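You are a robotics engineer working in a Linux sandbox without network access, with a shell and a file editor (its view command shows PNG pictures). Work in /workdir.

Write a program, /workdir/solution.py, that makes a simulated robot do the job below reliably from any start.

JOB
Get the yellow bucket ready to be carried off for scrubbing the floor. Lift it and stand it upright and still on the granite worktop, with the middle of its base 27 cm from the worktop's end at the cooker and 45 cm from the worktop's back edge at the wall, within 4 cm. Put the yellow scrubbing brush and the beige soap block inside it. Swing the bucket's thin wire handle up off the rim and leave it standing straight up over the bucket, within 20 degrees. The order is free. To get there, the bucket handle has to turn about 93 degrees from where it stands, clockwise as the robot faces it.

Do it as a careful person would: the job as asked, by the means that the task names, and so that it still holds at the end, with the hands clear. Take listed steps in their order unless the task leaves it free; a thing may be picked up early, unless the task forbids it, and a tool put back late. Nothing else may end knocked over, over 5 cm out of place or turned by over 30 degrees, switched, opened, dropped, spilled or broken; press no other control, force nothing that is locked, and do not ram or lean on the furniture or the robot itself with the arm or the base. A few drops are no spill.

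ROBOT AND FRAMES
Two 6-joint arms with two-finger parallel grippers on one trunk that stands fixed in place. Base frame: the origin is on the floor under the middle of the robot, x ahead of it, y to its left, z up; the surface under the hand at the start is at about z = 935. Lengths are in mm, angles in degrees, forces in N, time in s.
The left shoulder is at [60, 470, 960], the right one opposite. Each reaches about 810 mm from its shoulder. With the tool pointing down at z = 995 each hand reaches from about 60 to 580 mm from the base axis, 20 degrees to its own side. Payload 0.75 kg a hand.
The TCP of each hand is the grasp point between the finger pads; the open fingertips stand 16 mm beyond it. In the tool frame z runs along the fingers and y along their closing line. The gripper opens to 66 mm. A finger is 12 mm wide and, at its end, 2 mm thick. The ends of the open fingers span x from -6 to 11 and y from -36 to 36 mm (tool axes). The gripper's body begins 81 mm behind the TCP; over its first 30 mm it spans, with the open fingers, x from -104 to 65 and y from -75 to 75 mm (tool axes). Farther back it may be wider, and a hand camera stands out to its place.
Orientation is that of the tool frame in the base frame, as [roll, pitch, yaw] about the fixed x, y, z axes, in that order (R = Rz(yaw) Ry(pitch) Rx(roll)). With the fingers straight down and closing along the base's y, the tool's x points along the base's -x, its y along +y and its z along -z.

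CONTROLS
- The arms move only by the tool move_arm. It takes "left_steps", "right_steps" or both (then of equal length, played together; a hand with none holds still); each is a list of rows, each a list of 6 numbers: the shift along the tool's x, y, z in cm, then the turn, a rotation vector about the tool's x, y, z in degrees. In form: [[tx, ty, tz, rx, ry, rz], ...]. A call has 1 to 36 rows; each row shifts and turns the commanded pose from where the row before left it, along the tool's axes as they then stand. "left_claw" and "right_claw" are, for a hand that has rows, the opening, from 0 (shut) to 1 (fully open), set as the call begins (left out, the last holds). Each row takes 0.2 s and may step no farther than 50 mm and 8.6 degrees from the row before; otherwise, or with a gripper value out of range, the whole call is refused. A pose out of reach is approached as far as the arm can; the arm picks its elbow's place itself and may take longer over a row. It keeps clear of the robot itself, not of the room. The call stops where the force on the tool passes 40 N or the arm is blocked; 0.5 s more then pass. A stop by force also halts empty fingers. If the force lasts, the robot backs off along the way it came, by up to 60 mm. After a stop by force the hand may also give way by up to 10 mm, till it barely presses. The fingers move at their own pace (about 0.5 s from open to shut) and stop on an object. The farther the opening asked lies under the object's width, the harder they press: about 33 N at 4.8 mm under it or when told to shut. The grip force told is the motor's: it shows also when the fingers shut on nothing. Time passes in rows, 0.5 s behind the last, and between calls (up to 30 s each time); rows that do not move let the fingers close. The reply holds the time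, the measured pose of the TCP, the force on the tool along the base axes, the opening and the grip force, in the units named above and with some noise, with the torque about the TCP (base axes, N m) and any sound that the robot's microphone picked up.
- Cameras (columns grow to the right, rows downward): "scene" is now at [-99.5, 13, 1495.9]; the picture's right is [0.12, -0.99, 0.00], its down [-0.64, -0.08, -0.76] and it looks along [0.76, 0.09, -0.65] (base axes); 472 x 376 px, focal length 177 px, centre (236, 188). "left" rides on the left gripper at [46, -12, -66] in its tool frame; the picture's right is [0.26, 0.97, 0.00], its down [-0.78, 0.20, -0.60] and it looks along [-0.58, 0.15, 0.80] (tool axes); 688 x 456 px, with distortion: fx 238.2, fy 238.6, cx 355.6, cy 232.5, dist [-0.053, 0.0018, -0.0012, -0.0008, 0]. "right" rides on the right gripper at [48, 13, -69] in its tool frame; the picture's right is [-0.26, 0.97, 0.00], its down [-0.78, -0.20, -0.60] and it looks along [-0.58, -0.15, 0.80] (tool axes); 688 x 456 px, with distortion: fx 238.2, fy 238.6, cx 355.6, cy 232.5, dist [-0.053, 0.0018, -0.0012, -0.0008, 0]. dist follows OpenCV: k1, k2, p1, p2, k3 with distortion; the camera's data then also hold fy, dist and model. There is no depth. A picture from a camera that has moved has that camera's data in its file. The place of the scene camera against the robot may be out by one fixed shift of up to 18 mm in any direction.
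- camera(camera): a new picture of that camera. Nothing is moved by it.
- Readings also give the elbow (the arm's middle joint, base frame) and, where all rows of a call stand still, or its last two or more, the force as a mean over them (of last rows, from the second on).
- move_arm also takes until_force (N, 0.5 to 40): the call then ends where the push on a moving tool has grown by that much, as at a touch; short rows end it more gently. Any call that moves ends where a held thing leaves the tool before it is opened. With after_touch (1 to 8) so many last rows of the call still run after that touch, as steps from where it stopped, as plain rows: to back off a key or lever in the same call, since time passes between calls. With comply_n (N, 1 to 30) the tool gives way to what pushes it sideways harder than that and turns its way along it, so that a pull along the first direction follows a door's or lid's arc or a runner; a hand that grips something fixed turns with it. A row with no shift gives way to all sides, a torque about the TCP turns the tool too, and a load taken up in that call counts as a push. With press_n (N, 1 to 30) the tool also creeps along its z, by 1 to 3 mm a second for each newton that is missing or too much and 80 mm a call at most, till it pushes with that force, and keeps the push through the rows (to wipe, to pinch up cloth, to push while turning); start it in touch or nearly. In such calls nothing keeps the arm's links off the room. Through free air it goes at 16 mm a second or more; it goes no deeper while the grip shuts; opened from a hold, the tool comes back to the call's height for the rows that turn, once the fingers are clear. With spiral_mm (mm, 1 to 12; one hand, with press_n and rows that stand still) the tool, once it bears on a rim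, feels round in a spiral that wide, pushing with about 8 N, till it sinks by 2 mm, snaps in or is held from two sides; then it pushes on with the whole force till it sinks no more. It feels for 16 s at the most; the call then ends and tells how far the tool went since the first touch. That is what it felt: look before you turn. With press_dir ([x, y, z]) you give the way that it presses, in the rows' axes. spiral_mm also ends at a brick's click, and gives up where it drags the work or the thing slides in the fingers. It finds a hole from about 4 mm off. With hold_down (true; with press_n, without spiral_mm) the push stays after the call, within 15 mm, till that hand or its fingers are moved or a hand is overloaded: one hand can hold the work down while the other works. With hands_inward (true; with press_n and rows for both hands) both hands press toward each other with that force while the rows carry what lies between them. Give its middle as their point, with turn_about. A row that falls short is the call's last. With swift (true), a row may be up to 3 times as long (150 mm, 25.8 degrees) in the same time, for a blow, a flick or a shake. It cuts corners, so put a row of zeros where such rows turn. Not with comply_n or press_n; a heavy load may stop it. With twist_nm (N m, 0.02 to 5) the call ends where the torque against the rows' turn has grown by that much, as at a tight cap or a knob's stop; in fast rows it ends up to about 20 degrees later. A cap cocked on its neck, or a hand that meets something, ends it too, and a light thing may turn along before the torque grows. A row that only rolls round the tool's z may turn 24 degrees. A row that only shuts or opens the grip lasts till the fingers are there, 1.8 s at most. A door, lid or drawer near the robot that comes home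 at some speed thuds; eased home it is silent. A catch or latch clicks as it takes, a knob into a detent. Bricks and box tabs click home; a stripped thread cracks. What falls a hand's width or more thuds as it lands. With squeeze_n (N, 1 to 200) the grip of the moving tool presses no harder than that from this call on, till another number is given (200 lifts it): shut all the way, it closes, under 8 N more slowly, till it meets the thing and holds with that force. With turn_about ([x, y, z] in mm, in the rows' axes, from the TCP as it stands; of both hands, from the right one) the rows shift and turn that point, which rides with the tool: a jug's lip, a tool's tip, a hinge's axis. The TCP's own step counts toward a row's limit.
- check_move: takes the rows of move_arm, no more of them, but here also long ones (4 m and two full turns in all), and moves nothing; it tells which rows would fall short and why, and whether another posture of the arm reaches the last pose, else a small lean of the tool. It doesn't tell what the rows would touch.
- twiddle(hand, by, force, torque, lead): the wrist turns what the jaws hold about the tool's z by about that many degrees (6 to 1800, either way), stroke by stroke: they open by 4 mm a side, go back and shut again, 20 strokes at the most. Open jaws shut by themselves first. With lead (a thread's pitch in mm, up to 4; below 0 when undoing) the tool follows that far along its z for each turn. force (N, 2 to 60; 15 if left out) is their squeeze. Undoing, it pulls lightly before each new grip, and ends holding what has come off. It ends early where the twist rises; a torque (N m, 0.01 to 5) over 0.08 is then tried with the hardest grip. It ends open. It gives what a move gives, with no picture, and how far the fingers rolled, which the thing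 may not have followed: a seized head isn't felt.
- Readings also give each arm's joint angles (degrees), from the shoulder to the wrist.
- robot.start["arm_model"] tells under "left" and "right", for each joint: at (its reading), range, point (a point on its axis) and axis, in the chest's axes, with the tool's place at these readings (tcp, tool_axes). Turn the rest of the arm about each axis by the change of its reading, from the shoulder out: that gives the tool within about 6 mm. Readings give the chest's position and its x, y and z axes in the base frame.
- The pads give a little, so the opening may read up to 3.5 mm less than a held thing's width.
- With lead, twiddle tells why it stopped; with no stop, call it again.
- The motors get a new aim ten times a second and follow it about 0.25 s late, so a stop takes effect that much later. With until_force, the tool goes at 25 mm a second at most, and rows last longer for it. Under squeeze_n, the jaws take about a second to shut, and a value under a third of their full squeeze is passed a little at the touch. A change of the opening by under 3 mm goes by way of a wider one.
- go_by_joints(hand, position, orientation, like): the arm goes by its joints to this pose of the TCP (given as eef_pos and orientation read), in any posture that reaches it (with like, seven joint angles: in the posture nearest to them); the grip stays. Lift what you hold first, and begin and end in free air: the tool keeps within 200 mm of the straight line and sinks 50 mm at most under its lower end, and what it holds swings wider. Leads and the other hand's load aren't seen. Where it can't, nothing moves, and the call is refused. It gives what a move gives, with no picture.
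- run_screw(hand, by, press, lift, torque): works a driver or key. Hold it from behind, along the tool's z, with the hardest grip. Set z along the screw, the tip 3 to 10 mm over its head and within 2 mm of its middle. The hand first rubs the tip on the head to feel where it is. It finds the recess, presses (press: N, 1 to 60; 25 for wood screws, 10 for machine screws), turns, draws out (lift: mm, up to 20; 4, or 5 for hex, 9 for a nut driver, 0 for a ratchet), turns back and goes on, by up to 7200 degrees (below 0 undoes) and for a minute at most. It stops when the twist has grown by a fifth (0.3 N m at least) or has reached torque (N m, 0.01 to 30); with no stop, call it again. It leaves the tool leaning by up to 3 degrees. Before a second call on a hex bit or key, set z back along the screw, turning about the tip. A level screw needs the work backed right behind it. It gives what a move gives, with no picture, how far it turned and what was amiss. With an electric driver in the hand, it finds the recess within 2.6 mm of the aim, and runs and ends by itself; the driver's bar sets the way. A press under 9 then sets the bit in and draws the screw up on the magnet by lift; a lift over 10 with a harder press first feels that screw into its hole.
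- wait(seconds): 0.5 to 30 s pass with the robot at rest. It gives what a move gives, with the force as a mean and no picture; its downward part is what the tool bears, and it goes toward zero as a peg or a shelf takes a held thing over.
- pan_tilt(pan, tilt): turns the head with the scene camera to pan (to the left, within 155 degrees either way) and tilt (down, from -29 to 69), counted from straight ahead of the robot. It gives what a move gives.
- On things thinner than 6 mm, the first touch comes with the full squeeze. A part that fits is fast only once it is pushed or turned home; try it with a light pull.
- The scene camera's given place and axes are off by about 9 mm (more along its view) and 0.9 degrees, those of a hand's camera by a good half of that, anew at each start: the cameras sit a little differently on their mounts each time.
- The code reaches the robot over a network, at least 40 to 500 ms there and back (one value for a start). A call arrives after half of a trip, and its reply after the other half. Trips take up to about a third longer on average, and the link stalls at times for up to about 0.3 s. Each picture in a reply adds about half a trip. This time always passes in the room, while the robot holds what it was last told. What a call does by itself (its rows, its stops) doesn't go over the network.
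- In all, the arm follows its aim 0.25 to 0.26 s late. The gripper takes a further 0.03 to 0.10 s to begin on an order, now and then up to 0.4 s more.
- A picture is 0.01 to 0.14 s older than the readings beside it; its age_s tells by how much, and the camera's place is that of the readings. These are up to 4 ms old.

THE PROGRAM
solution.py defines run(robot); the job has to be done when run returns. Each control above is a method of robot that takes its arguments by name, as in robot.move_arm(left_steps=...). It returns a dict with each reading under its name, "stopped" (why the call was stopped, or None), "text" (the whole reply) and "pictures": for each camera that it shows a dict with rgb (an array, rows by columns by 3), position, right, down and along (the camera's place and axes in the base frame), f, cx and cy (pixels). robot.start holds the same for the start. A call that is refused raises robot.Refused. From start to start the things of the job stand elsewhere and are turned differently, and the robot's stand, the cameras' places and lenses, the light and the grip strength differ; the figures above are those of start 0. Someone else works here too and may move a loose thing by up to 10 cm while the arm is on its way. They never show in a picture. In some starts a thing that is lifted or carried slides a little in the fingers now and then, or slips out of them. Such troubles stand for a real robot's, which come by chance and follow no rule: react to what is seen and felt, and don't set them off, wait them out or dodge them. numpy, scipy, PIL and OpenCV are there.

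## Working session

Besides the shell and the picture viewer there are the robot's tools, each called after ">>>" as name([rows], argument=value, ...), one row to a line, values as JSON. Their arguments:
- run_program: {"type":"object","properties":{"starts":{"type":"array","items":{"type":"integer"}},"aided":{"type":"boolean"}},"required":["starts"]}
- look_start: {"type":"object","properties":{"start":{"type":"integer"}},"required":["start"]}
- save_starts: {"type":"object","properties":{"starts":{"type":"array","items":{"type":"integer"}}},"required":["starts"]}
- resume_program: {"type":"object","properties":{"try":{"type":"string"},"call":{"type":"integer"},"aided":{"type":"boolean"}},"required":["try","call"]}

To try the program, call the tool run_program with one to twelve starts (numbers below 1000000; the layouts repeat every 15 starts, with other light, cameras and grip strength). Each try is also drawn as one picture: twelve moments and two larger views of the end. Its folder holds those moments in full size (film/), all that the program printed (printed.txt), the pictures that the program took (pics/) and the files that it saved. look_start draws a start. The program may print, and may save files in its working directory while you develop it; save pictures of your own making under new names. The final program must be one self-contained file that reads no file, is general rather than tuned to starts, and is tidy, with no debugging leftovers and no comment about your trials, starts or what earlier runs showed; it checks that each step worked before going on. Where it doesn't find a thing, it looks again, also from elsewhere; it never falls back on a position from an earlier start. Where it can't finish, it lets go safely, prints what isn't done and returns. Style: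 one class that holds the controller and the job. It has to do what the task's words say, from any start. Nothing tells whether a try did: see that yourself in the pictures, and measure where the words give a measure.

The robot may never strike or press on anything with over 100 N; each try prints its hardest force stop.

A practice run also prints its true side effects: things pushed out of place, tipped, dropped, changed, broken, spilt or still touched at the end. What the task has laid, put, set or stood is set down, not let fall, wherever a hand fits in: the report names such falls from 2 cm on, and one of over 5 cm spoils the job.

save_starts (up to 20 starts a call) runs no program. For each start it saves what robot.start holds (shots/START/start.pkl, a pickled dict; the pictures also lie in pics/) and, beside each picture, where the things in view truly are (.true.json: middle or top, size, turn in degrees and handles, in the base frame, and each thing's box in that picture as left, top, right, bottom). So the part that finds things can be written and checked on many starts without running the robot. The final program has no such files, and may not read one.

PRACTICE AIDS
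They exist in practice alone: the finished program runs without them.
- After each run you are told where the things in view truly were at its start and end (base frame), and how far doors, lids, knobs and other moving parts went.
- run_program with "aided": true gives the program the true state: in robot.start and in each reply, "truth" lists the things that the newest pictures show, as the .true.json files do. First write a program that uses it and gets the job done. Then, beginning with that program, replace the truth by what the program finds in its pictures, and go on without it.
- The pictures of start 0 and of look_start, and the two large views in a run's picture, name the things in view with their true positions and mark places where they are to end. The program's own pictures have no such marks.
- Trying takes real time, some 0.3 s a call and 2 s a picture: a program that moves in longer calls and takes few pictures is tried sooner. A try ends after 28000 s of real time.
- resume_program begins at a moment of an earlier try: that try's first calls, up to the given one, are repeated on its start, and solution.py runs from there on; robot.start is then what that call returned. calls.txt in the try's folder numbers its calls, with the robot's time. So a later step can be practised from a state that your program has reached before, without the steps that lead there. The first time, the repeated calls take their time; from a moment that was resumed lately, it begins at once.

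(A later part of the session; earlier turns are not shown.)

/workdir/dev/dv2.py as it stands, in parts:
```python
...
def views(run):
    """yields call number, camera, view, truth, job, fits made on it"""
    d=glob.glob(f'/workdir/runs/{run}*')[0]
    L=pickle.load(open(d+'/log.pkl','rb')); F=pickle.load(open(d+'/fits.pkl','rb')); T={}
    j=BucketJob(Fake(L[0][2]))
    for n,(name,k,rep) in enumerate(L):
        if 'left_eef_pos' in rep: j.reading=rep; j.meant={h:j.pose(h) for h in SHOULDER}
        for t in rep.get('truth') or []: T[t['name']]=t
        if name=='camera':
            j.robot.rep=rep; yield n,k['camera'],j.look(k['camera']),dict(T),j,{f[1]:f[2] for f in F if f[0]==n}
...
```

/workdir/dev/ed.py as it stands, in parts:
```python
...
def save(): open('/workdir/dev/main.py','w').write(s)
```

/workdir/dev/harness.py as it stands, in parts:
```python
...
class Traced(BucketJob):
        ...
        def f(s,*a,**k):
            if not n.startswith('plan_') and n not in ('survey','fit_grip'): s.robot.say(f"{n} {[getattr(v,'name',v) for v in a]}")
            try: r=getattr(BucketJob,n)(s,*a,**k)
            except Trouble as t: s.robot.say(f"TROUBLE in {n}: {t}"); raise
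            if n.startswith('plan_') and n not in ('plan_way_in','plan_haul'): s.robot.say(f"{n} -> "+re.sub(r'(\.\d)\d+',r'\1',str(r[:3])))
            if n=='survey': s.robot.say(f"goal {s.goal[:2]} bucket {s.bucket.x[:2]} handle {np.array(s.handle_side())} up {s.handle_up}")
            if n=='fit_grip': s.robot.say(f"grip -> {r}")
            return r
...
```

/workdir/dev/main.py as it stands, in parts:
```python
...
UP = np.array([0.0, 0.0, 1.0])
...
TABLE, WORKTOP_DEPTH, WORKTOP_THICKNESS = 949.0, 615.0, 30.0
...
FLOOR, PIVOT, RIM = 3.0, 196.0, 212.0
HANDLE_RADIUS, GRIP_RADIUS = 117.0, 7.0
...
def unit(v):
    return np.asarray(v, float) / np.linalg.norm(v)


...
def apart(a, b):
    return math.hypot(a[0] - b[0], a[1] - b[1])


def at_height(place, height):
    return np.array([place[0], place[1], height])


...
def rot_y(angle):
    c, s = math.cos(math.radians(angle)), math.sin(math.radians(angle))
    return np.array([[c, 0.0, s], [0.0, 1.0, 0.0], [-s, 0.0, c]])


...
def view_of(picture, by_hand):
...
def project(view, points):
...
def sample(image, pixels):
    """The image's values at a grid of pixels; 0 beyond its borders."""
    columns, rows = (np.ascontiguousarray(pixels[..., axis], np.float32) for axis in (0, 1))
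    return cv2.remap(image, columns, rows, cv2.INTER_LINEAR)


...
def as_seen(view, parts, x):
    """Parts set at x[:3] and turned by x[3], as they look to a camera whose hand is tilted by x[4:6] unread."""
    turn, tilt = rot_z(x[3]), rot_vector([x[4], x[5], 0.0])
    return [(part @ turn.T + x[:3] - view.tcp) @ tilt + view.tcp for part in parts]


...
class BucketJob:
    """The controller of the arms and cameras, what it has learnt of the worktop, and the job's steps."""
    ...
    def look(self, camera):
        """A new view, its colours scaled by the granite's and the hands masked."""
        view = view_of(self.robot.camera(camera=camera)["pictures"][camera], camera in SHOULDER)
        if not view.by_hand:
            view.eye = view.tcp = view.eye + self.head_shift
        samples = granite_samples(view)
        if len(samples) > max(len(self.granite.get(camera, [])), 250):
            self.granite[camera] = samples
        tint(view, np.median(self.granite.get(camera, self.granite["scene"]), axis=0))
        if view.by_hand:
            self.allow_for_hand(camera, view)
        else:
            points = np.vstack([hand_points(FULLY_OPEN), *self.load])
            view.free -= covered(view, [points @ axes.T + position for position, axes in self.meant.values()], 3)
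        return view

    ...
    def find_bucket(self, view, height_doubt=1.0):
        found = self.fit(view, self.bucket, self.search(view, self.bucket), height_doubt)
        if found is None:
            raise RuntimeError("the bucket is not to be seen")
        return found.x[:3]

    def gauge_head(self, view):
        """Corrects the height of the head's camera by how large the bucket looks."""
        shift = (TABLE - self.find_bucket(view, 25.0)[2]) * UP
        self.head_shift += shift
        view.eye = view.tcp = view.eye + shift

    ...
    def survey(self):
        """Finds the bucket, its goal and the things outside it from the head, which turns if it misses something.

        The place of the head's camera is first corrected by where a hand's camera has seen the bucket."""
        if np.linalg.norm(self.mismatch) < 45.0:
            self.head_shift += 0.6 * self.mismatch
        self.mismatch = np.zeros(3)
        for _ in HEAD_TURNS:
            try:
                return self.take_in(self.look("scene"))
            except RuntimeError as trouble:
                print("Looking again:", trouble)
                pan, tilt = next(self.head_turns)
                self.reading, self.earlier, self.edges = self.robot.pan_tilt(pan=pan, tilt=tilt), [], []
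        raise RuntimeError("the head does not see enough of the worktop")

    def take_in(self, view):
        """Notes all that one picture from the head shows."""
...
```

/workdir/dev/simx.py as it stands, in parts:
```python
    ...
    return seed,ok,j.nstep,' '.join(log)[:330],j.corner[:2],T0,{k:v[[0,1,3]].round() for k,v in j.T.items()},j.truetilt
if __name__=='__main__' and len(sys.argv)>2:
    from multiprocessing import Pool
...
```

View /tmp/m.png

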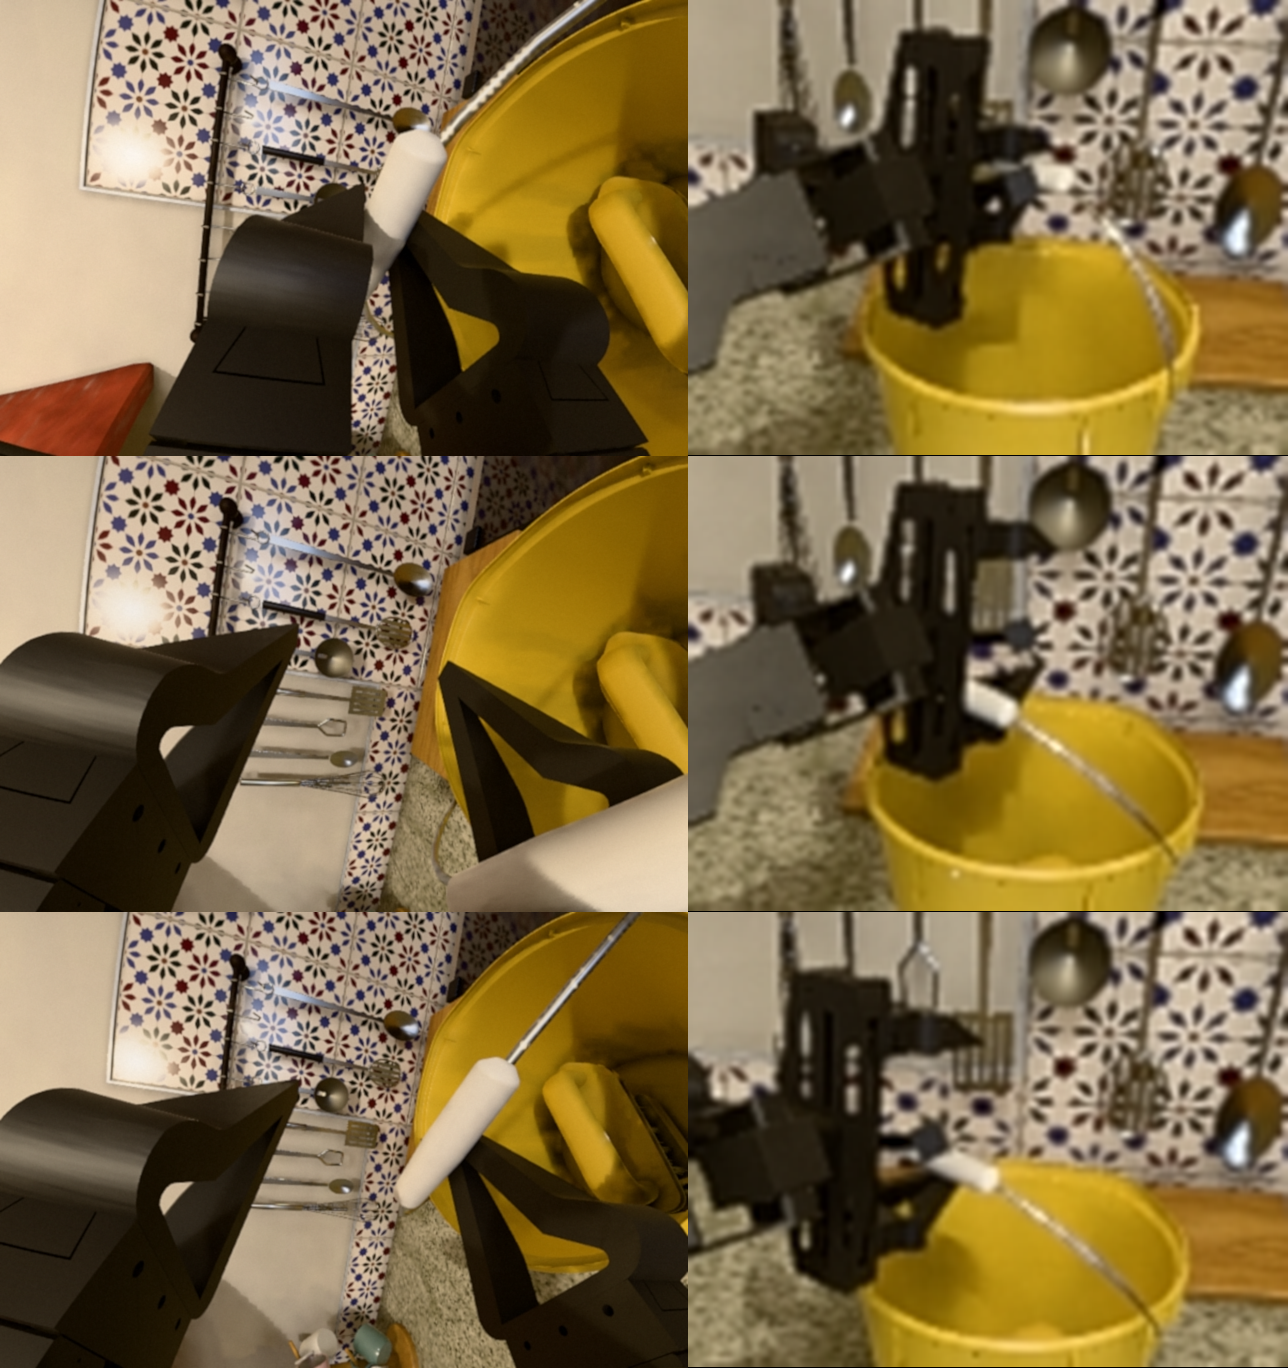

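```bash
cd /workdir/dev; cat pics_json_sample 2>/dev/null; cat ../runs/027_start4501/pics/148_scene.json; echo; cat harness.py; cat > hs.py <<'EOF'
import sys, json, numpy as np, cv2
from PIL import Image
from main import *
import main
def load(f):
    d=json.load(open(f.replace('.png','.json'))); d['rgb']=np.array(Image.open(f).convert('RGB')); return d
R='../runs/027_start4501/pics/'
class Rb:
    def __init__(s): 
        import pickle,glob
        s.start=pickle.load(open(sorted(glob.glob('../shots/*/start.pkl'))[0],'rb'))
    def camera(s,camera): return {'pictures':{camera:load(s.f)}}
r=Rb(); j=BucketJob(r)
for n in (1,3,23,39,71,105):
    r.f=R+'%03d_scene.png'%n; v=j.look('scene')
    if n>1: j.take_in(v); print(n,j.bucket.x.round(), j.goal)
j.handle_up=True
for n in (148,162,174,220):
    r.f=R+'%03d_scene.png'%n; view=j.look('scene')
    x=np.r_[at_height(j.find_bucket(view),TABLE),144,0,0]
    level = np.median(view.rgb)
    changes = [cv2.GaussianBlur(view.rgb - rgb * level / np.median(rgb), (0, 0), 0.7) for rgb in j.earlier]
    change = np.abs(changes).mean(3).min(0) / level
    axis = np.linspace((0.0, -28.0, HANDLE_RADIUS), (0.0, 28.0, HANDLE_RADIUS), 11)
    grips = np.array(as_seen(view, [axis @ rot_y(angle).T + PIVOT * UP for angle in range(-14, 15, 2)], x))
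    print(n,x.round(),np.minimum(sample(change, project(view, grips)), 0.3).mean(1).round(2))
    im=np.dstack([np.clip(change*600,0,255)]*3).astype(np.uint8)
    im=np.hstack([im,view.rgb.astype(np.uint8)])
    for p in project(view,grips).reshape(-1,2)[::5]: im[int(p[1]+.5),int(p[0]+.5)]=(255,0,0)
    Image.fromarray(im).resize((944*2,376*2),Image.NEAREST).save('/tmp/h%d.png'%n)
EOF
OMP_NUM_THREADS=1 python hs.py
```

```text
{"position": [-105.5, 17.9, 1487.3], "right": [0.1733, -0.9849, 0.0], "down": [-0.6962, -0.1225, -0.7073], "along": [0.6966, 0.1226, -0.7069], "f": 191.1, "cx": 236.0, "cy": 188.0, "age_s": 0.025}


import pickle, traceback, re
RESUME=None; Trouble=RuntimeError
np.set_printoptions(precision=0, suppress=True, linewidth=200)
class Spy:
    def __init__(s,robot):
        s._r=robot; s.start=robot.start; s.Refused=robot.Refused; s.log=[('start',{},robot.start)]; s.truth={}; s._t(robot.start); s.n=0; s.out=[]; s.fits=[]
    def _t(s,rep):
        for t in rep.get('truth') or []: s.truth[t['name']]=t
    def __getattr__(s,n):
        f=getattr(s._r,n)
        def g(**k):
            rep=f(**k); s.n+=1; s._t(rep); s.log.append((n,k,rep))
            if n=='move_arm':
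                h='left' if 'left_steps' in k else 'right'
                s.say(f"{h[0]}{len(k[h+'_steps'])} {np.array(rep[h+'_eef_pos'])} e={np.array(rep[h+'_eef_pos'])-s.job.meant[h][0]} w={rep[h+'_gripper_width']} {(rep['stopped'] or '')[:70]}{s.changes()}")
            return rep
        return g
    def state(s):
        ex=''; T=s.truth
        for n,k in (('bucket','B'),('soap block','S'),('scrubbing brush','R')):
            if n in T: ex+=f" {k}{[int(v) for v in T[n]['centre']]}y{T[n]['yaw']:.0f}t{T[n]['tilt']:.0f}".replace(', ',',')
        if 'bucket handle' in T: ex+=f" H{T['bucket handle']['now']:.0f}"
        return ex
    def changes(s):
        now=s.state().split(); old=s.__dict__.get('old',[]); s.old=now; return ' '.join(w for w in now if w not in old)
    def say(s,t): s.out.append(re.sub(r'\.(?=[ \]])|np.float64|array','',re.sub(r' +',' ',f"#{s.n} {t}")).replace('[ ','['))
class Traced(BucketJob):
    def fit(s,view,thing,guesses,*a):
        r=super().fit(view,thing,guesses,*a); t=s.robot.truth.get({'soap':'soap block','brush':'scrubbing brush'}.get(thing.name,thing.name))
        if r is not None: s.robot.fits.append((s.robot.n,thing.name,r.x.copy(),view.eye,view.tcp))
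        if r is None: s.robot.say(f"fit {thing.name} none")
        elif t: s.robot.say(f"fit {thing.name} {'hand' if view.by_hand else 'scene'} q{r.quality:.2f} err={r.x[:3]-[*t['centre'][:2],949]} yaw {wrap(r.x[3]-t['yaw']+90*(thing is s.bucket),180 if thing is s.soap else 360):.0f} tilt {r.x[4:]}")
        else: s.robot.say(f"fit {thing.name} q{r.quality:.2f} {r.x}")
        return r
for _n in [n for n in vars(BucketJob) if n.startswith('plan_') or n in ('carry_by_rim','stow','finish','stand_handle','haul','clear_hand','survey','fit_grip')]:
    def _w(n):
        def f(s,*a,**k):
            if not n.startswith('plan_') and n not in ('survey','fit_grip'): s.robot.say(f"{n} {[getattr(v,'name',v) for v in a]}")
            try: r=getattr(BucketJob,n)(s,*a,**k)
            except Trouble as t: s.robot.say(f"TROUBLE in {n}: {t}"); raise
            if n.startswith('plan_') and n not in ('plan_way_in','plan_haul'): s.robot.say(f"{n} -> "+re.sub(r'(\.\d)\d+',r'\1',str(r[:3])))
            if n=='survey': s.robot.say(f"goal {s.goal[:2]} bucket {s.bucket.x[:2]} handle {np.array(s.handle_side())} up {s.handle_up}")
            if n=='fit_grip': s.robot.say(f"grip -> {r}")
            return r
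        return f
    setattr(Traced,_n,_w(_n))
_fd=floor_differs
def floor_differs(a,b):
    c=(b-a)[~np.isnan(b-a)].reshape(-1,2); print('floor',len(c),(c.std(0)*1000).round()); return _fd(a,b)
def run(robot):
    robot=Spy(robot); robot.job=Traced(robot)
    try:
        if RESUME:
            j=robot.job; j.home=RESUME['home']; j.told=RESUME['told']; j.meant=dict(j.home); j.outside=[t for t in j.outside if t.name in RESUME['outside']]
            j.votes=np.maximum(-(wrap(AROUND-RESUME['side'])/5)**2,-30)
        robot.job.work()
    except Exception: robot.say(traceback.format_exc()); print(traceback.format_exc()[-600:])
    finally:
        robot.say(f"mounts {[(m.x,round(float(m.quality),2)) for m in robot.job.mount.values()]}")
        pickle.dump(robot.log,open('log.pkl','wb')); pickle.dump(robot.fits,open('fits.pkl','wb')); open('trace.txt','w').write('\n'.join(robot.out)+'\n')
        print(robot.state())
3 [ 532.  -84.  949. -179.    0.    0.] [440.  45. 949.]
23 [395.  50. 949. 161.   0.   0.] [440.  45. 949.]
39 [395.  50. 949. 152.   0.   0.] [440.  45. 949.]
71 [395.  50. 949. 151.   0.   0.] [440.  45. 949.]
105 [395.  50. 949. 150.   0.   0.] [440.  45. 949.]
148 [437. 257. 949. 144.   0.   0.] [0.1  0.11 0.12 0.13 0.14 0.14 0.14 0.14 0.15 0.16 0.18 0.18 0.16 0.15
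 0.15]
162 [437. 257. 949. 144.   0.   0.] [0.14 0.15 0.16 0.16 0.17 0.18 0.18 0.18 0.19 0.2  0.21 0.21 0.2  0.19
 0.19]
174 [437. 257. 949. 144.   0.   0.] [0.1  0.11 0.12 0.13 0.14 0.14 0.14 0.14 0.15 0.17 0.18 0.17 0.16 0.16
 0.15]
220 [442.  40. 949. 144.   0.   0.] [0.04 0.04 0.04 0.04 0.05 0.06 0.05 0.05 0.13 0.3  0.3  0.3  0.3  0.29
 0.27]
```

View /tmp/h148.png

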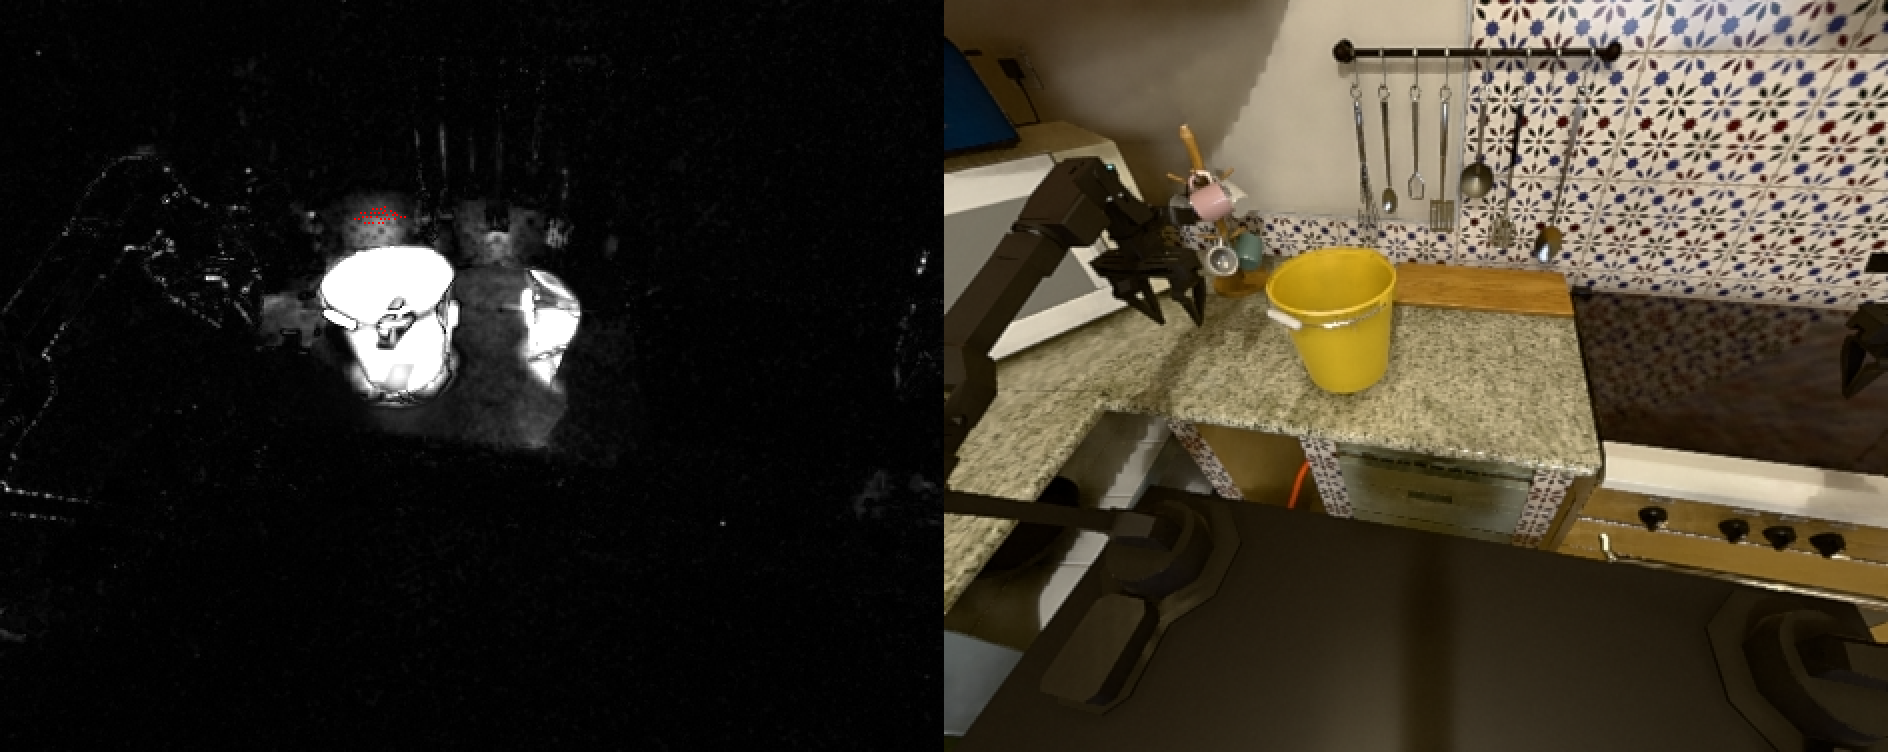

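```bash
cd /workdir/dev; ls ../runs | tr '\n' ' ' | cut -c1-3000; cat > hs2.py <<'EOF'
import sys, json, glob, pickle, numpy as np, cv2, os
from PIL import Image
from main import *
from multiprocessing import Pool
def load(f):
    d=json.load(open(f.replace('.png','.json'))); d['rgb']=np.array(Image.open(f).convert('RGB')); return d
def one(run):
    out=[]
    try: log=pickle.load(open(run+'/log.pkl','rb'))
    except Exception: return out
    class Rb:
        start=log[0][2]
        def camera(s,camera): return s.rep
    r=Rb(); j=BucketJob(r); home=np.array(r.start['left_eef_pos']); homer=np.array(r.start['right_eef_pos']); T={}; last=r.start; items=[]
    for n,k,rep in log:
        for t in rep.get('truth') or []: T[t['name']]=t
        if 'left_eef_pos' in rep: last=rep
        if n=='pan_tilt': items=[]
        if n=='camera' and k['camera']=='scene' and np.linalg.norm(np.array(last['left_eef_pos'])-home)<25 and np.linalg.norm(np.array(last['right_eef_pos'])-homer)<25 and 'bucket' in T:
            r.rep=rep; v=j.look('scene')
            try:
                if not items: j.gauge_head(v)
                x=np.r_[at_height(j.find_bucket(v),TABLE),T['bucket']['yaw']-90,0,0]
            except RuntimeError: continue
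            items.append((v,x,T.get('bucket handle',{}).get('now',93)))
    return [(run,[(v.rgb.astype(np.uint8),v.eye,v.tcp,v.axes,v.focal,v.centre,v.dist,x,a) for v,x,a in items])]
if __name__=='__main__':
    runs=[r for r in sorted(glob.glob('../runs/*')) if os.path.exists(r+'/log.pkl')]
    with Pool(6) as p: res=sum(p.map(one,runs),[])
    pickle.dump(res,open('/tmp/hs2.pkl','wb'))
    print(len(res),[(r[8:],len(i),[round(k[-1]) for k in i][-1:]) for r,i in res])
EOF
OMP_NUM_THREADS=1 python hs2.py; nproc
```

```text
002_start7 003_start0 004_start0 004_start16 005_start0 006_start7 007_start0 008_start0 009_start0 010_start0 011_start0 012_start3 012_start9 013_start2 013_start3 013_start4 013_start9 014_start0 015_start2 016_start1 016_start3 016_start4 016_start9 017_start1 017_start5 017_start6 017_start7 017_start8 017_start9 018_start10 018_start5 018_start6 018_start7 019_start11 019_start12 019_start13 019_start14 019_start5 019_start9 020_start1005 020_start1021 020_start1037 020_start1053 020_start1069 020_start1087 020_start1103 020_start1122 021_start2 021_start4 021_start9 025_start2 025_start2017 025_start2056 025_start3000 025_start3001 025_start3003 025_start3006 026_start3015 026_start3016 026_start3017 027_start4500 027_start4501 027_start4502 027_start4503 027_start4504 027_start4505 027_start4506 027_start4507 028_start4501 029_start4501 030_start4501 
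2multiprocessing.pool.RemoteTraceback: 
"""
Traceback (most recent call last):
  File "/workdir/dev/hs2.py", line 14, in one
    r=Rb(); j=BucketJob(r); home=np.array(r.start['left_eef_pos']); homer=np.array(r.start['right_eef_pos']); T={}; last=r.start; items=[]
              ~~~~~~~~~^^^
  File "/workdir/dev/main.py", line 552, in __init__
    self.home = {hand: self.pose(hand) for hand in SHOULDER}
                       ~~~~~~~~~^^^^^^
  File "/workdir/dev/main.py", line 582, in pose
    axes = Rotation.from_euler("xyz", self.reading[hand + "_orientation"], degrees=True).as_matrix()
                                      ~~~~~~~~~~~~^^^^^^^^^^^^^^^^^^^^^^^
KeyError: 'left_orientation'
"""

The above exception was the direct cause of the following exception:

Traceback (most recent call last):
  File "/workdir/dev/hs2.py", line 29, in <module>
    with Pool(6) as p: res=sum(p.map(one,runs),[])
                               ~~~~~^^^^^^^^^^
KeyError: 'left_orientation'
```

```bash
cd /workdir/dev; sed -i "s/    class Rb:/    if 'left_orientation' not in log[0][2]: return out\n    class Rb:/; s/Pool(6)/Pool(2)/" hs2.py; OMP_NUM_THREADS=1 python hs2.py
```

```text
55 [('005_start0', 0, []), ('006_start7', 0, []), ('007_start0', 0, []), ('008_start0', 10, [93]), ('009_start0', 2, [93]), ('010_start0', 11, [93]), ('011_start0', 8, [-6]), ('012_start3', 14, [93]), ('012_start9', 14, [93]), ('013_start2', 17, [-93]), ('013_start3', 3, [93]), ('013_start4', 14, [93]), ('013_start9', 15, [-93]), ('015_start2', 4, [0]), ('016_start1', 26, [6]), ('016_start3', 7, [5]), ('016_start4', 7, [4]), ('016_start9', 26, [2]), ('017_start1', 12, [6]), ('017_start5', 26, [93]), ('017_start6', 11, [0]), ('017_start7', 21, [93]), ('017_start8', 9, [0]), ('017_start9', 11, [-1]), ('018_start10',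 6, [3]), ('018_start5', 26, [93]), ('018_start6', 6, [4]), ('018_start7', 13, [4]), ('019_start11', 10, [4]), ('019_start12', 7, [2]), ('019_start13', 8, [1]), ('019_start14', 7, [6]), ('019_start5', 8, [5]), ('019_start9', 7, [-1]), ('020_start1005', 8, [-1]), ('020_start1021', 8, [2]), ('020_start1037', 7, [2]), ('020_start1053', 8, [0]), ('020_start1069', 8, [1]), ('020_start1087', 6, [-1]), ('020_start1103', 9, [1]), ('020_start1122', 7, [0]), ('021_start2', 26, [93]), ('021_start4', 8, [-2]), ('021_start9', 9, [0]), ('025_start2', 7, [1]), ('025_start2017', 7, [0]), ('025_start2056', 8, [2]), ('025_start3000', 6, [1]), ('025_start3001', 7, [1]), ('025_start3003', 9, [2]), ('025_start3006', 7, [-2]), ('026_start3015', 7, [2]), ('026_start3016', 7, [2]), ('026_start3017', 7, [5])]
```

```bash
cd /workdir/dev; cat > hs3.py <<'EOF'
import pickle, json, glob, numpy as np, cv2
from PIL import Image
from main import *
res=pickle.load(open('/tmp/hs2.pkl','rb'))
def load(f):
    d=json.load(open(f.replace('.png','.json'))); d['rgb']=np.array(Image.open(f).convert('RGB')); return d
def V(i): return SimpleNamespace(rgb=i[0].astype(np.float32),eye=i[1],tcp=i[2],axes=i[3],focal=i[4],centre=i[5],dist=i[6])
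R='../runs/027_start4501/pics/'; items=[]
for n,x,a in [(3,(532,-84),93),(23,(395,50),93),(105,(395,50),93),(148,(437,257),93),(162,(437,257),93),(220,(442,40),7)]:
    v=view_of(load(R+'%03d_scene.png'%n),False); items.append((v.rgb,v.eye,v.tcp,v.axes,v.focal,v.centre,v.dist,np.r_[x,949,144,0,0],a))
res.append(('../runs/4501',items))
axis = np.linspace((0.0, -28.0, HANDLE_RADIUS), (0.0, 28.0, HANDLE_RADIUS), 11)
def old(view,earlier,x):
    level = np.median(view.rgb)
    changes = [cv2.GaussianBlur(view.rgb - rgb * level / np.median(rgb), (0, 0), 0.7) for rgb in earlier]
    change = np.abs(changes).mean(3).min(0) / level
    grips = np.array(as_seen(view, [axis @ rot_y(angle).T + PIVOT * UP for angle in range(-14, 15, 2)], x))
    return np.minimum(sample(change, project(view, grips)), 0.3).mean(1).max()
def new(view,earlier,x):
    ratios = [np.log((cv2.GaussianBlur(view.rgb, (0, 0), 0.7) + 20.0) / (cv2.GaussianBlur(rgb, (0, 0), 0.7) + 20.0)) for rgb in earlier]
    grips = np.array(as_seen(view, [axis @ rot_y(angle).T + PIVOT * UP for angle in range(-14, 15, 2)], x))
    px=project(view,grips); best=[]
    for r in ratios:
        on=sample(r,px); up=sample(r,px-[0,5.]); dn=sample(r,px+[0,5.])
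        best.append(np.minimum(np.minimum(np.abs(on-up).mean(2),np.abs(on-dn).mean(2)),0.3).mean(1).max())
    return min(best)
def new2(view,earlier,x):
    level = np.median(view.rgb)
    changes = [cv2.GaussianBlur(view.rgb - rgb * level / np.median(rgb), (0, 0), 0.7) / level for rgb in earlier]
    change = np.abs(changes).mean(3).min(0)
    change = change - cv2.morphologyEx(change, cv2.MORPH_OPEN, np.ones((9, 9)))
    grips = np.array(as_seen(view, [axis @ rot_y(angle).T + PIVOT * UP for angle in range(-14, 15, 2)], x))
    return np.minimum(sample(change, project(view, grips)), 0.3).mean(1).max()
pos,neg=[],[]
for run,items in res:
    for k,i in enumerate(items):
        up=abs(i[8])<15
        earlier=[e[0].astype(np.float32) for e in items[:k] if abs(e[8])>80 and (up or apart(e[7],i[7])>30)]
        if not earlier or (not up and k and apart(items[k-1][7],i[7])<5 and run[-4:]!='4501'): continue
        if not up and len(earlier)<1: continue
        s=[f(V(i),earlier,i[7]) for f in (old,new,new2)]
        (pos if up else neg).append((s,run[8:],k,len(earlier),i[7][:2].round()))
for m,name in enumerate(('old','new','new2')):
    print(name,len(pos),len(neg)); print(' pos',[(round(float(p[0][m]),3),p[1],p[2]) for p in sorted(pos,key=lambda p:p[0][m])[:8]])
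    print(' neg',[(round(float(p[0][m]),3),p[1],p[2],p[3]) for p in sorted(neg,key=lambda p:-p[0][m])[:14]])
EOF
OMP_NUM_THREADS=1 python hs3.py
```

```text
old 85 121
 pos [(0.253, '019_start11', 9), (0.259, '019_start13', 7), (0.288, '025_start3000', 5), (0.288, '025_start2', 6), (0.294, '020_start1037', 6), (0.294, '018_start6', 5), (0.296, '011_start0', 7), (0.297, '020_start1005', 7)]
 neg [(0.29, '017_start8', 2, 2), (0.277, '4501', 1, 1), (0.27, '008_start0', 1, 1), (0.259, '017_start6', 2, 2), (0.258, '025_start2056', 3, 3), (0.258, '018_start6', 2, 2), (0.258, '4501', 2, 1), (0.257, '011_start0', 4, 2), (0.255, '017_start8', 3, 2), (0.255, '019_start11', 2, 2), (0.249, '025_start2056', 4, 3), (0.241, '025_start3001', 2, 2), (0.24, '025_start3006', 3, 3), (0.24, '016_start1', 2, 2)]
new 85 121
 pos [(0.127, '026_start3015', 6), (0.134, '025_start3003', 8), (0.152, '016_start4', 6), (0.161, '018_start10', 5), (0.171, '019_start13', 7), (0.184, '018_start6', 5), (0.195, '017_start6', 10), (0.201, '020_start1005', 7)]
 neg [(0.084, '025_start2056', 3, 3), (0.061, '026_start3016', 2, 2), (0.06, '020_start1021', 3, 2), (0.053, '017_start8', 3, 2), (0.05, '012_start9', 6, 3), (0.048, '019_start11', 3, 3), (0.047, '008_start0', 1, 1), (0.044, '018_start10', 2, 2), (0.043, '011_start0', 4, 2), (0.042, '025_start2056', 4, 3), (0.042, '020_start1069', 4, 3), (0.04, '019_start11', 4, 3), (0.04, '012_start9', 2, 2), (0.039, '019_start11', 2, 2)]
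new2 85 121
 pos [(0.247, '019_start11', 9), (0.251, '019_start13', 7), (0.285, '025_start3000', 5), (0.286, '025_start2', 6), (0.29, '020_start1037', 6), (0.292, '018_start6', 5), (0.293, '020_start1005', 7), (0.295, '011_start0', 7)]
 neg [(0.235, '017_start8', 2, 2), (0.206, '017_start8', 3, 2), (0.147, '019_start11', 2, 2), (0.147, '025_start3001', 2, 2), (0.144, '025_start2056', 3, 3), (0.143, '016_start3', 2, 2), (0.142, '013_start3', 2, 2), (0.135, '019_start14', 2, 2), (0.128, '017_start6', 2, 2), (0.125, '018_start6', 2, 2), (0.124, '025_start2056', 4, 3), (0.123, '019_start11', 4, 3), (0.121, '020_start1069', 3, 3), (0.119, '016_start1', 2, 2)]
```

```bash
cd /workdir/dev; python - <<'EOF'
s=open('hs3.py').read()
a=s.index('def new2'); b=s.index('pos,neg=[],[]')
s=s[:a]+'''
def mk(off,mode,cap=0.3,base=20.0,blur=0.7):
  def f(view,earlier,x):
    grips = np.array(as_seen(view, [axis @ rot_y(angle).T + PIVOT * UP for angle in range(-14, 15, 2)], x))
    px=project(view,grips)
    def ridge(rgb):
        im=np.log(cv2.GaussianBlur(rgb,(0,0),blur)+base)
        return np.array([sample(im,px+[0,d]) for d in (-off,0,off)])
    now=ridge(view.rgb); ch=np.array([now-ridge(r) for r in earlier])
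    if mode=='mean': c=np.abs(ch[:,1]-(ch[:,0]+ch[:,2])/2).mean(-1)
    elif mode=='min': c=np.abs(ch[:,[0,2]]-ch[:,1:2]).mean(-1).min(1)
    elif mode=='maxch': c=np.abs(ch[:,[0,2]]-ch[:,1:2]).max(-1).min(1)
    elif mode=='same':
        d=ch[:,1:2]-ch[:,[0,2]]; c=np.maximum(np.maximum(d.min(1),-d.max(1)),0).mean(-1)
    elif mode=='samemax':
        d=ch[:,1:2]-ch[:,[0,2]]; c=np.maximum(np.maximum(d.min(1),-d.max(1)),0).max(-1)
    return np.minimum(c.min(0),cap).mean(1).max()
  return f
FS={f'{m}{o}':mk(o,m) for m in ('mean','min','same','samemax') for o in (4.,5.,6.)}
'''+s[b:].replace('(old,new,new2)','FS.values()').replace("('old','new','new2')","FS").replace('[:8]','[:3]').replace('[:14]','[:3]')
open('hs4.py','w').write(s)
EOF
OMP_NUM_THREADS=1 python hs4.py
```

```text
mean4.0 85 121
 pos [(0.134, '018_start10', 5), (0.139, '025_start3003', 8), (0.175, '026_start3015', 6)]
 neg [(0.093, '025_start2056', 3, 3), (0.077, '017_start8', 3, 2), (0.066, '020_start1021', 3, 2)]
mean5.0 85 121
 pos [(0.136, '025_start3003', 8), (0.145, '026_start3015', 6), (0.172, '018_start10', 5)]
 neg [(0.111, '025_start2056', 3, 3), (0.091, '017_start8', 3, 2), (0.081, '026_start3016', 2, 2)]
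mean6.0 85 121
 pos [(0.164, '025_start3003', 8), (0.191, '026_start3015', 6), (0.201, '016_start4', 6)]
 neg [(0.108, '025_start2056', 3, 3), (0.101, '017_start8', 3, 2), (0.098, '018_start10', 2, 2)]
min4.0 85 121
 pos [(0.103, '019_start13', 7), (0.112, '025_start3003', 8), (0.123, '026_start3015', 6)]
 neg [(0.077, '025_start2056', 3, 3), (0.068, '020_start1021', 3, 2), (0.051, '026_start3016', 2, 2)]
min5.0 85 121
 pos [(0.125, '026_start3015', 6), (0.128, '025_start3003', 8), (0.148, '016_start4', 6)]
 neg [(0.081, '025_start2056', 3, 3), (0.06, '026_start3016', 2, 2), (0.058, '020_start1021', 3, 2)]
min6.0 85 121
 pos [(0.131, '026_start3015', 6), (0.137, '016_start4', 6), (0.144, '025_start3003', 8)]
 neg [(0.069, '025_start2056', 3, 3), (0.057, '017_start8', 3, 2), (0.055, '020_start1021', 3, 2)]
same4.0 85 121
 pos [(0.067, '025_start3003', 8), (0.069, '018_start6', 5), (0.07, '018_start7', 12)]
 neg [(0.045, '025_start2056', 3, 3), (0.042, '020_start1069', 4, 3), (0.041, '008_start0', 1, 1)]
same5.0 85 121
 pos [(0.066, '025_start3003', 8), (0.081, '026_start3015', 6), (0.087, '018_start6', 5)]
 neg [(0.046, '008_start0', 1, 1), (0.039, '012_start9', 6, 3), (0.038, '017_start8', 3, 2)]
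same6.0 85 121
 pos [(0.077, '026_start3015', 6), (0.08, '025_start3003', 8), (0.09, '016_start4', 6)]
 neg [(0.048, '017_start8', 3, 2), (0.048, '008_start0', 1, 1), (0.045, '025_start2056', 3, 3)]
samemax4.0 85 121
 pos [(0.078, '025_start3003', 8), (0.078, '018_start10', 5), (0.081, '018_start6', 5)]
 neg [(0.059, '012_start9', 6, 3), (0.058, '025_start2056', 3, 3), (0.051, '020_start1069', 4, 3)]
samemax5.0 85 121
 pos [(0.069, '025_start3003', 8), (0.086, '026_start3015', 6), (0.09, '018_start6', 5)]
 neg [(0.058, '012_start9', 6, 3), (0.057, '008_start0', 1, 1), (0.052, '017_start8', 3, 2)]
samemax6.0 85 121
 pos [(0.095, '016_start4', 6), (0.096, '025_start3003', 8), (0.111, '026_start3015', 6)]
 neg [(0.064, '017_start8', 3, 2), (0.061, '012_start9', 3, 2), (0.061, '012_start9', 6, 3)]
```

```bash
cd /workdir/dev; python - <<'EOF'
import pickle, numpy as np, cv2
from PIL import Image
from main import *
res=dict((r[8:],i) for r,i in pickle.load(open('/tmp/hs2.pkl','rb')))
def V(i): return SimpleNamespace(rgb=i[0].astype(np.float32),eye=i[1],tcp=i[2],axes=i[3],focal=i[4],centre=i[5],dist=i[6])
W=Image.new('RGB',(6*240,3*240))
for c,(r,k) in enumerate([('026_start3015',6),('016_start4',6),('025_start3003',8),('025_start2056',3),('017_start8',3),('020_start1021',3)]):
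    i=res[r][k]; v=V(i); p=project(v,i[7][:3]+[0,0,313]).round().astype(int)
    e=[e for e in res[r][:k] if abs(e[8])>80 and (abs(i[8])<15 or apart(e[7],i[7])>30)][-1]
    L=lambda im: np.log(cv2.GaussianBlur(im.astype(np.float32),(0,0),.7)+20)
    for row,im in enumerate((i[0],e[0],np.clip(128+400*(L(i[0])-L(e[0])),0,255).astype(np.uint8))):
        W.paste(Image.fromarray(im[p[1]-24:p[1]+24,p[0]-24:p[0]+24]).resize((240,240),Image.NEAREST),(c*240,row*240))
W.save('/tmp/m.png')
EOF
```

```text
(no output)
```

View /tmp/m.png

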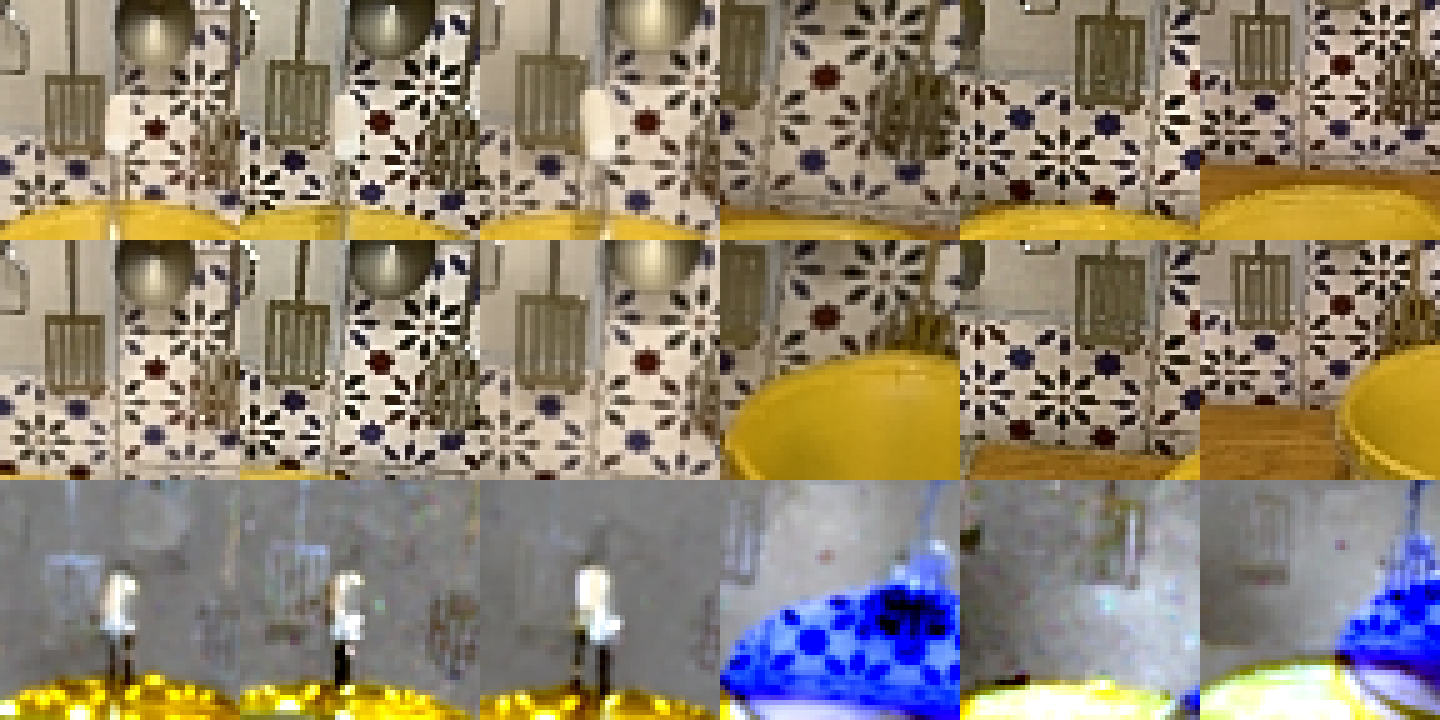

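```bash
cd /workdir/dev; python - <<'EOF'
s=open('hs4.py').read()
s=s.replace("        return np.array([sample(im,px+[0,d]) for d in (-off,0,off)])","        across=unit(px[7,-1]-px[7,0])[::-1]*[1,-1]\n        return np.array([sample(im,px+across*d) for d in (-off,0,off)])")
s=s.replace("    return np.minimum(c.min(0),cap)","    elif mode=='bright':\n        c=(ch[:,1:2]-ch[:,[0,2]]).mean(-1).min(1)\n        return np.clip(c,-cap,cap).mean(2).max(1).min()\n    elif mode=='brightmed':\n        c=(ch[:,1:2]-ch[:,[0,2]]).mean(-1).min(1)\n        return np.median(np.clip(c,-cap,cap).mean(2).max(1))\n    elif mode=='brightlast':\n        c=(ch[:,1:2]-ch[:,[0,2]]).mean(-1).min(1)\n        return (np.clip(c,-cap,cap).mean(2).max(1))[-1]\n    return np.minimum(c.min(0),cap)")
s=s.replace("('mean','min','same','samemax')","('min','same','bright','brightmed','brightlast')")
open('hs4.py','w').write(s)
EOF
OMP_NUM_THREADS=1 python hs4.py
```

```text
min4.0 85 121
 pos [(0.128, '019_start13', 7), (0.165, '016_start4', 6), (0.179, '019_start11', 9)]
 neg [(0.075, '025_start2056', 3, 3), (0.061, '020_start1021', 3, 2), (0.053, '008_start0', 1, 1)]
min5.0 85 121
 pos [(0.198, '019_start13', 7), (0.208, '019_start11', 9), (0.229, '016_start4', 6)]
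 neg [(0.067, '025_start2056', 3, 3), (0.063, '020_start1021', 3, 2), (0.052, '017_start8', 3, 2)]
min6.0 85 121
 pos [(0.198, '019_start13', 7), (0.212, '019_start11', 9), (0.218, '016_start4', 6)]
 neg [(0.067, '025_start2056', 3, 3), (0.064, '017_start8', 3, 2), (0.063, '012_start9', 2, 2)]
same4.0 85 121
 pos [(0.127, '019_start13', 7), (0.161, '016_start4', 6), (0.175, '019_start11', 9)]
 neg [(0.049, '008_start0', 1, 1), (0.042, '025_start2056', 3, 3), (0.041, '016_start4', 5, 2)]
same5.0 85 121
 pos [(0.196, '019_start13', 7), (0.208, '019_start11', 9), (0.228, '016_start4', 6)]
 neg [(0.045, '013_start4', 3, 2), (0.045, '012_start9', 2, 2), (0.044, '008_start0', 1, 1)]
same6.0 85 121
 pos [(0.198, '019_start13', 7), (0.211, '019_start11', 9), (0.218, '016_start4', 6)]
 neg [(0.061, '012_start9', 2, 2), (0.053, '012_start9', 3, 2), (0.047, '013_start4', 3, 2)]
bright4.0 85 121
 pos [(0.118, '019_start11', 9), (0.124, '019_start13', 7), (0.165, '016_start4', 6)]
 neg [(0.036, '008_start0', 1, 1), (0.031, '019_start11', 2, 2), (0.022, '019_start11', 4, 3)]
bright5.0 85 121
 pos [(0.201, '019_start13', 7), (0.206, '019_start11', 9), (0.233, '016_start4', 6)]
 neg [(0.055, '012_start9', 2, 2), (0.037, '013_start4', 3, 2), (0.034, '019_start11', 2, 2)]
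bright6.0 85 121
 pos [(0.203, '019_start13', 7), (0.213, '019_start11', 9), (0.223, '016_start4', 6)]
 neg [(0.061, '012_start9', 2, 2), (0.054, '012_start9', 3, 2), (0.031, '019_start9', 2, 2)]
brightmed4.0 85 121
 pos [(0.122, '019_start11', 9), (0.133, '019_start13', 7), (0.168, '016_start4', 6)]
 neg [(0.051, '025_start2056', 3, 3), (0.037, '019_start11', 2, 2), (0.036, '008_start0', 1, 1)]
brightmed5.0 85 121
 pos [(0.206, '019_start13', 7), (0.217, '019_start11', 9), (0.242, '016_start4', 6)]
 neg [(0.062, '012_start9', 2, 2), (0.049, '025_start2056', 3, 3), (0.039, '019_start11', 2, 2)]
brightmed6.0 85 121
 pos [(0.209, '019_start13', 7), (0.22, '019_start11', 9), (0.242, '016_start4', 6)]
 neg [(0.068, '012_start9', 3, 2), (0.066, '012_start9', 2, 2), (0.04, '020_start1103', 5, 4)]
brightlast4.0 85 121
 pos [(0.122, '019_start11', 9), (0.135, '019_start13', 7), (0.165, '016_start4', 6)]
 neg [(0.036, '008_start0', 1, 1), (0.031, '019_start11', 2, 2), (0.031, '019_start11', 4, 3)]
brightlast5.0 85 121
 pos [(0.206, '019_start13', 7), (0.219, '019_start11', 9), (0.233, '016_start4', 6)]
 neg [(0.055, '012_start9', 2, 2), (0.039, '013_start4', 3, 2), (0.034, '019_start11', 2, 2)]
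brightlast6.0 85 121
 pos [(0.203, '019_start13', 7), (0.222, '019_start11', 9), (0.223, '016_start4', 6)]
 neg [(0.061, '012_start9', 2, 2), (0.054, '012_start9', 3, 2), (0.039, '019_start9', 2, 2)]
```

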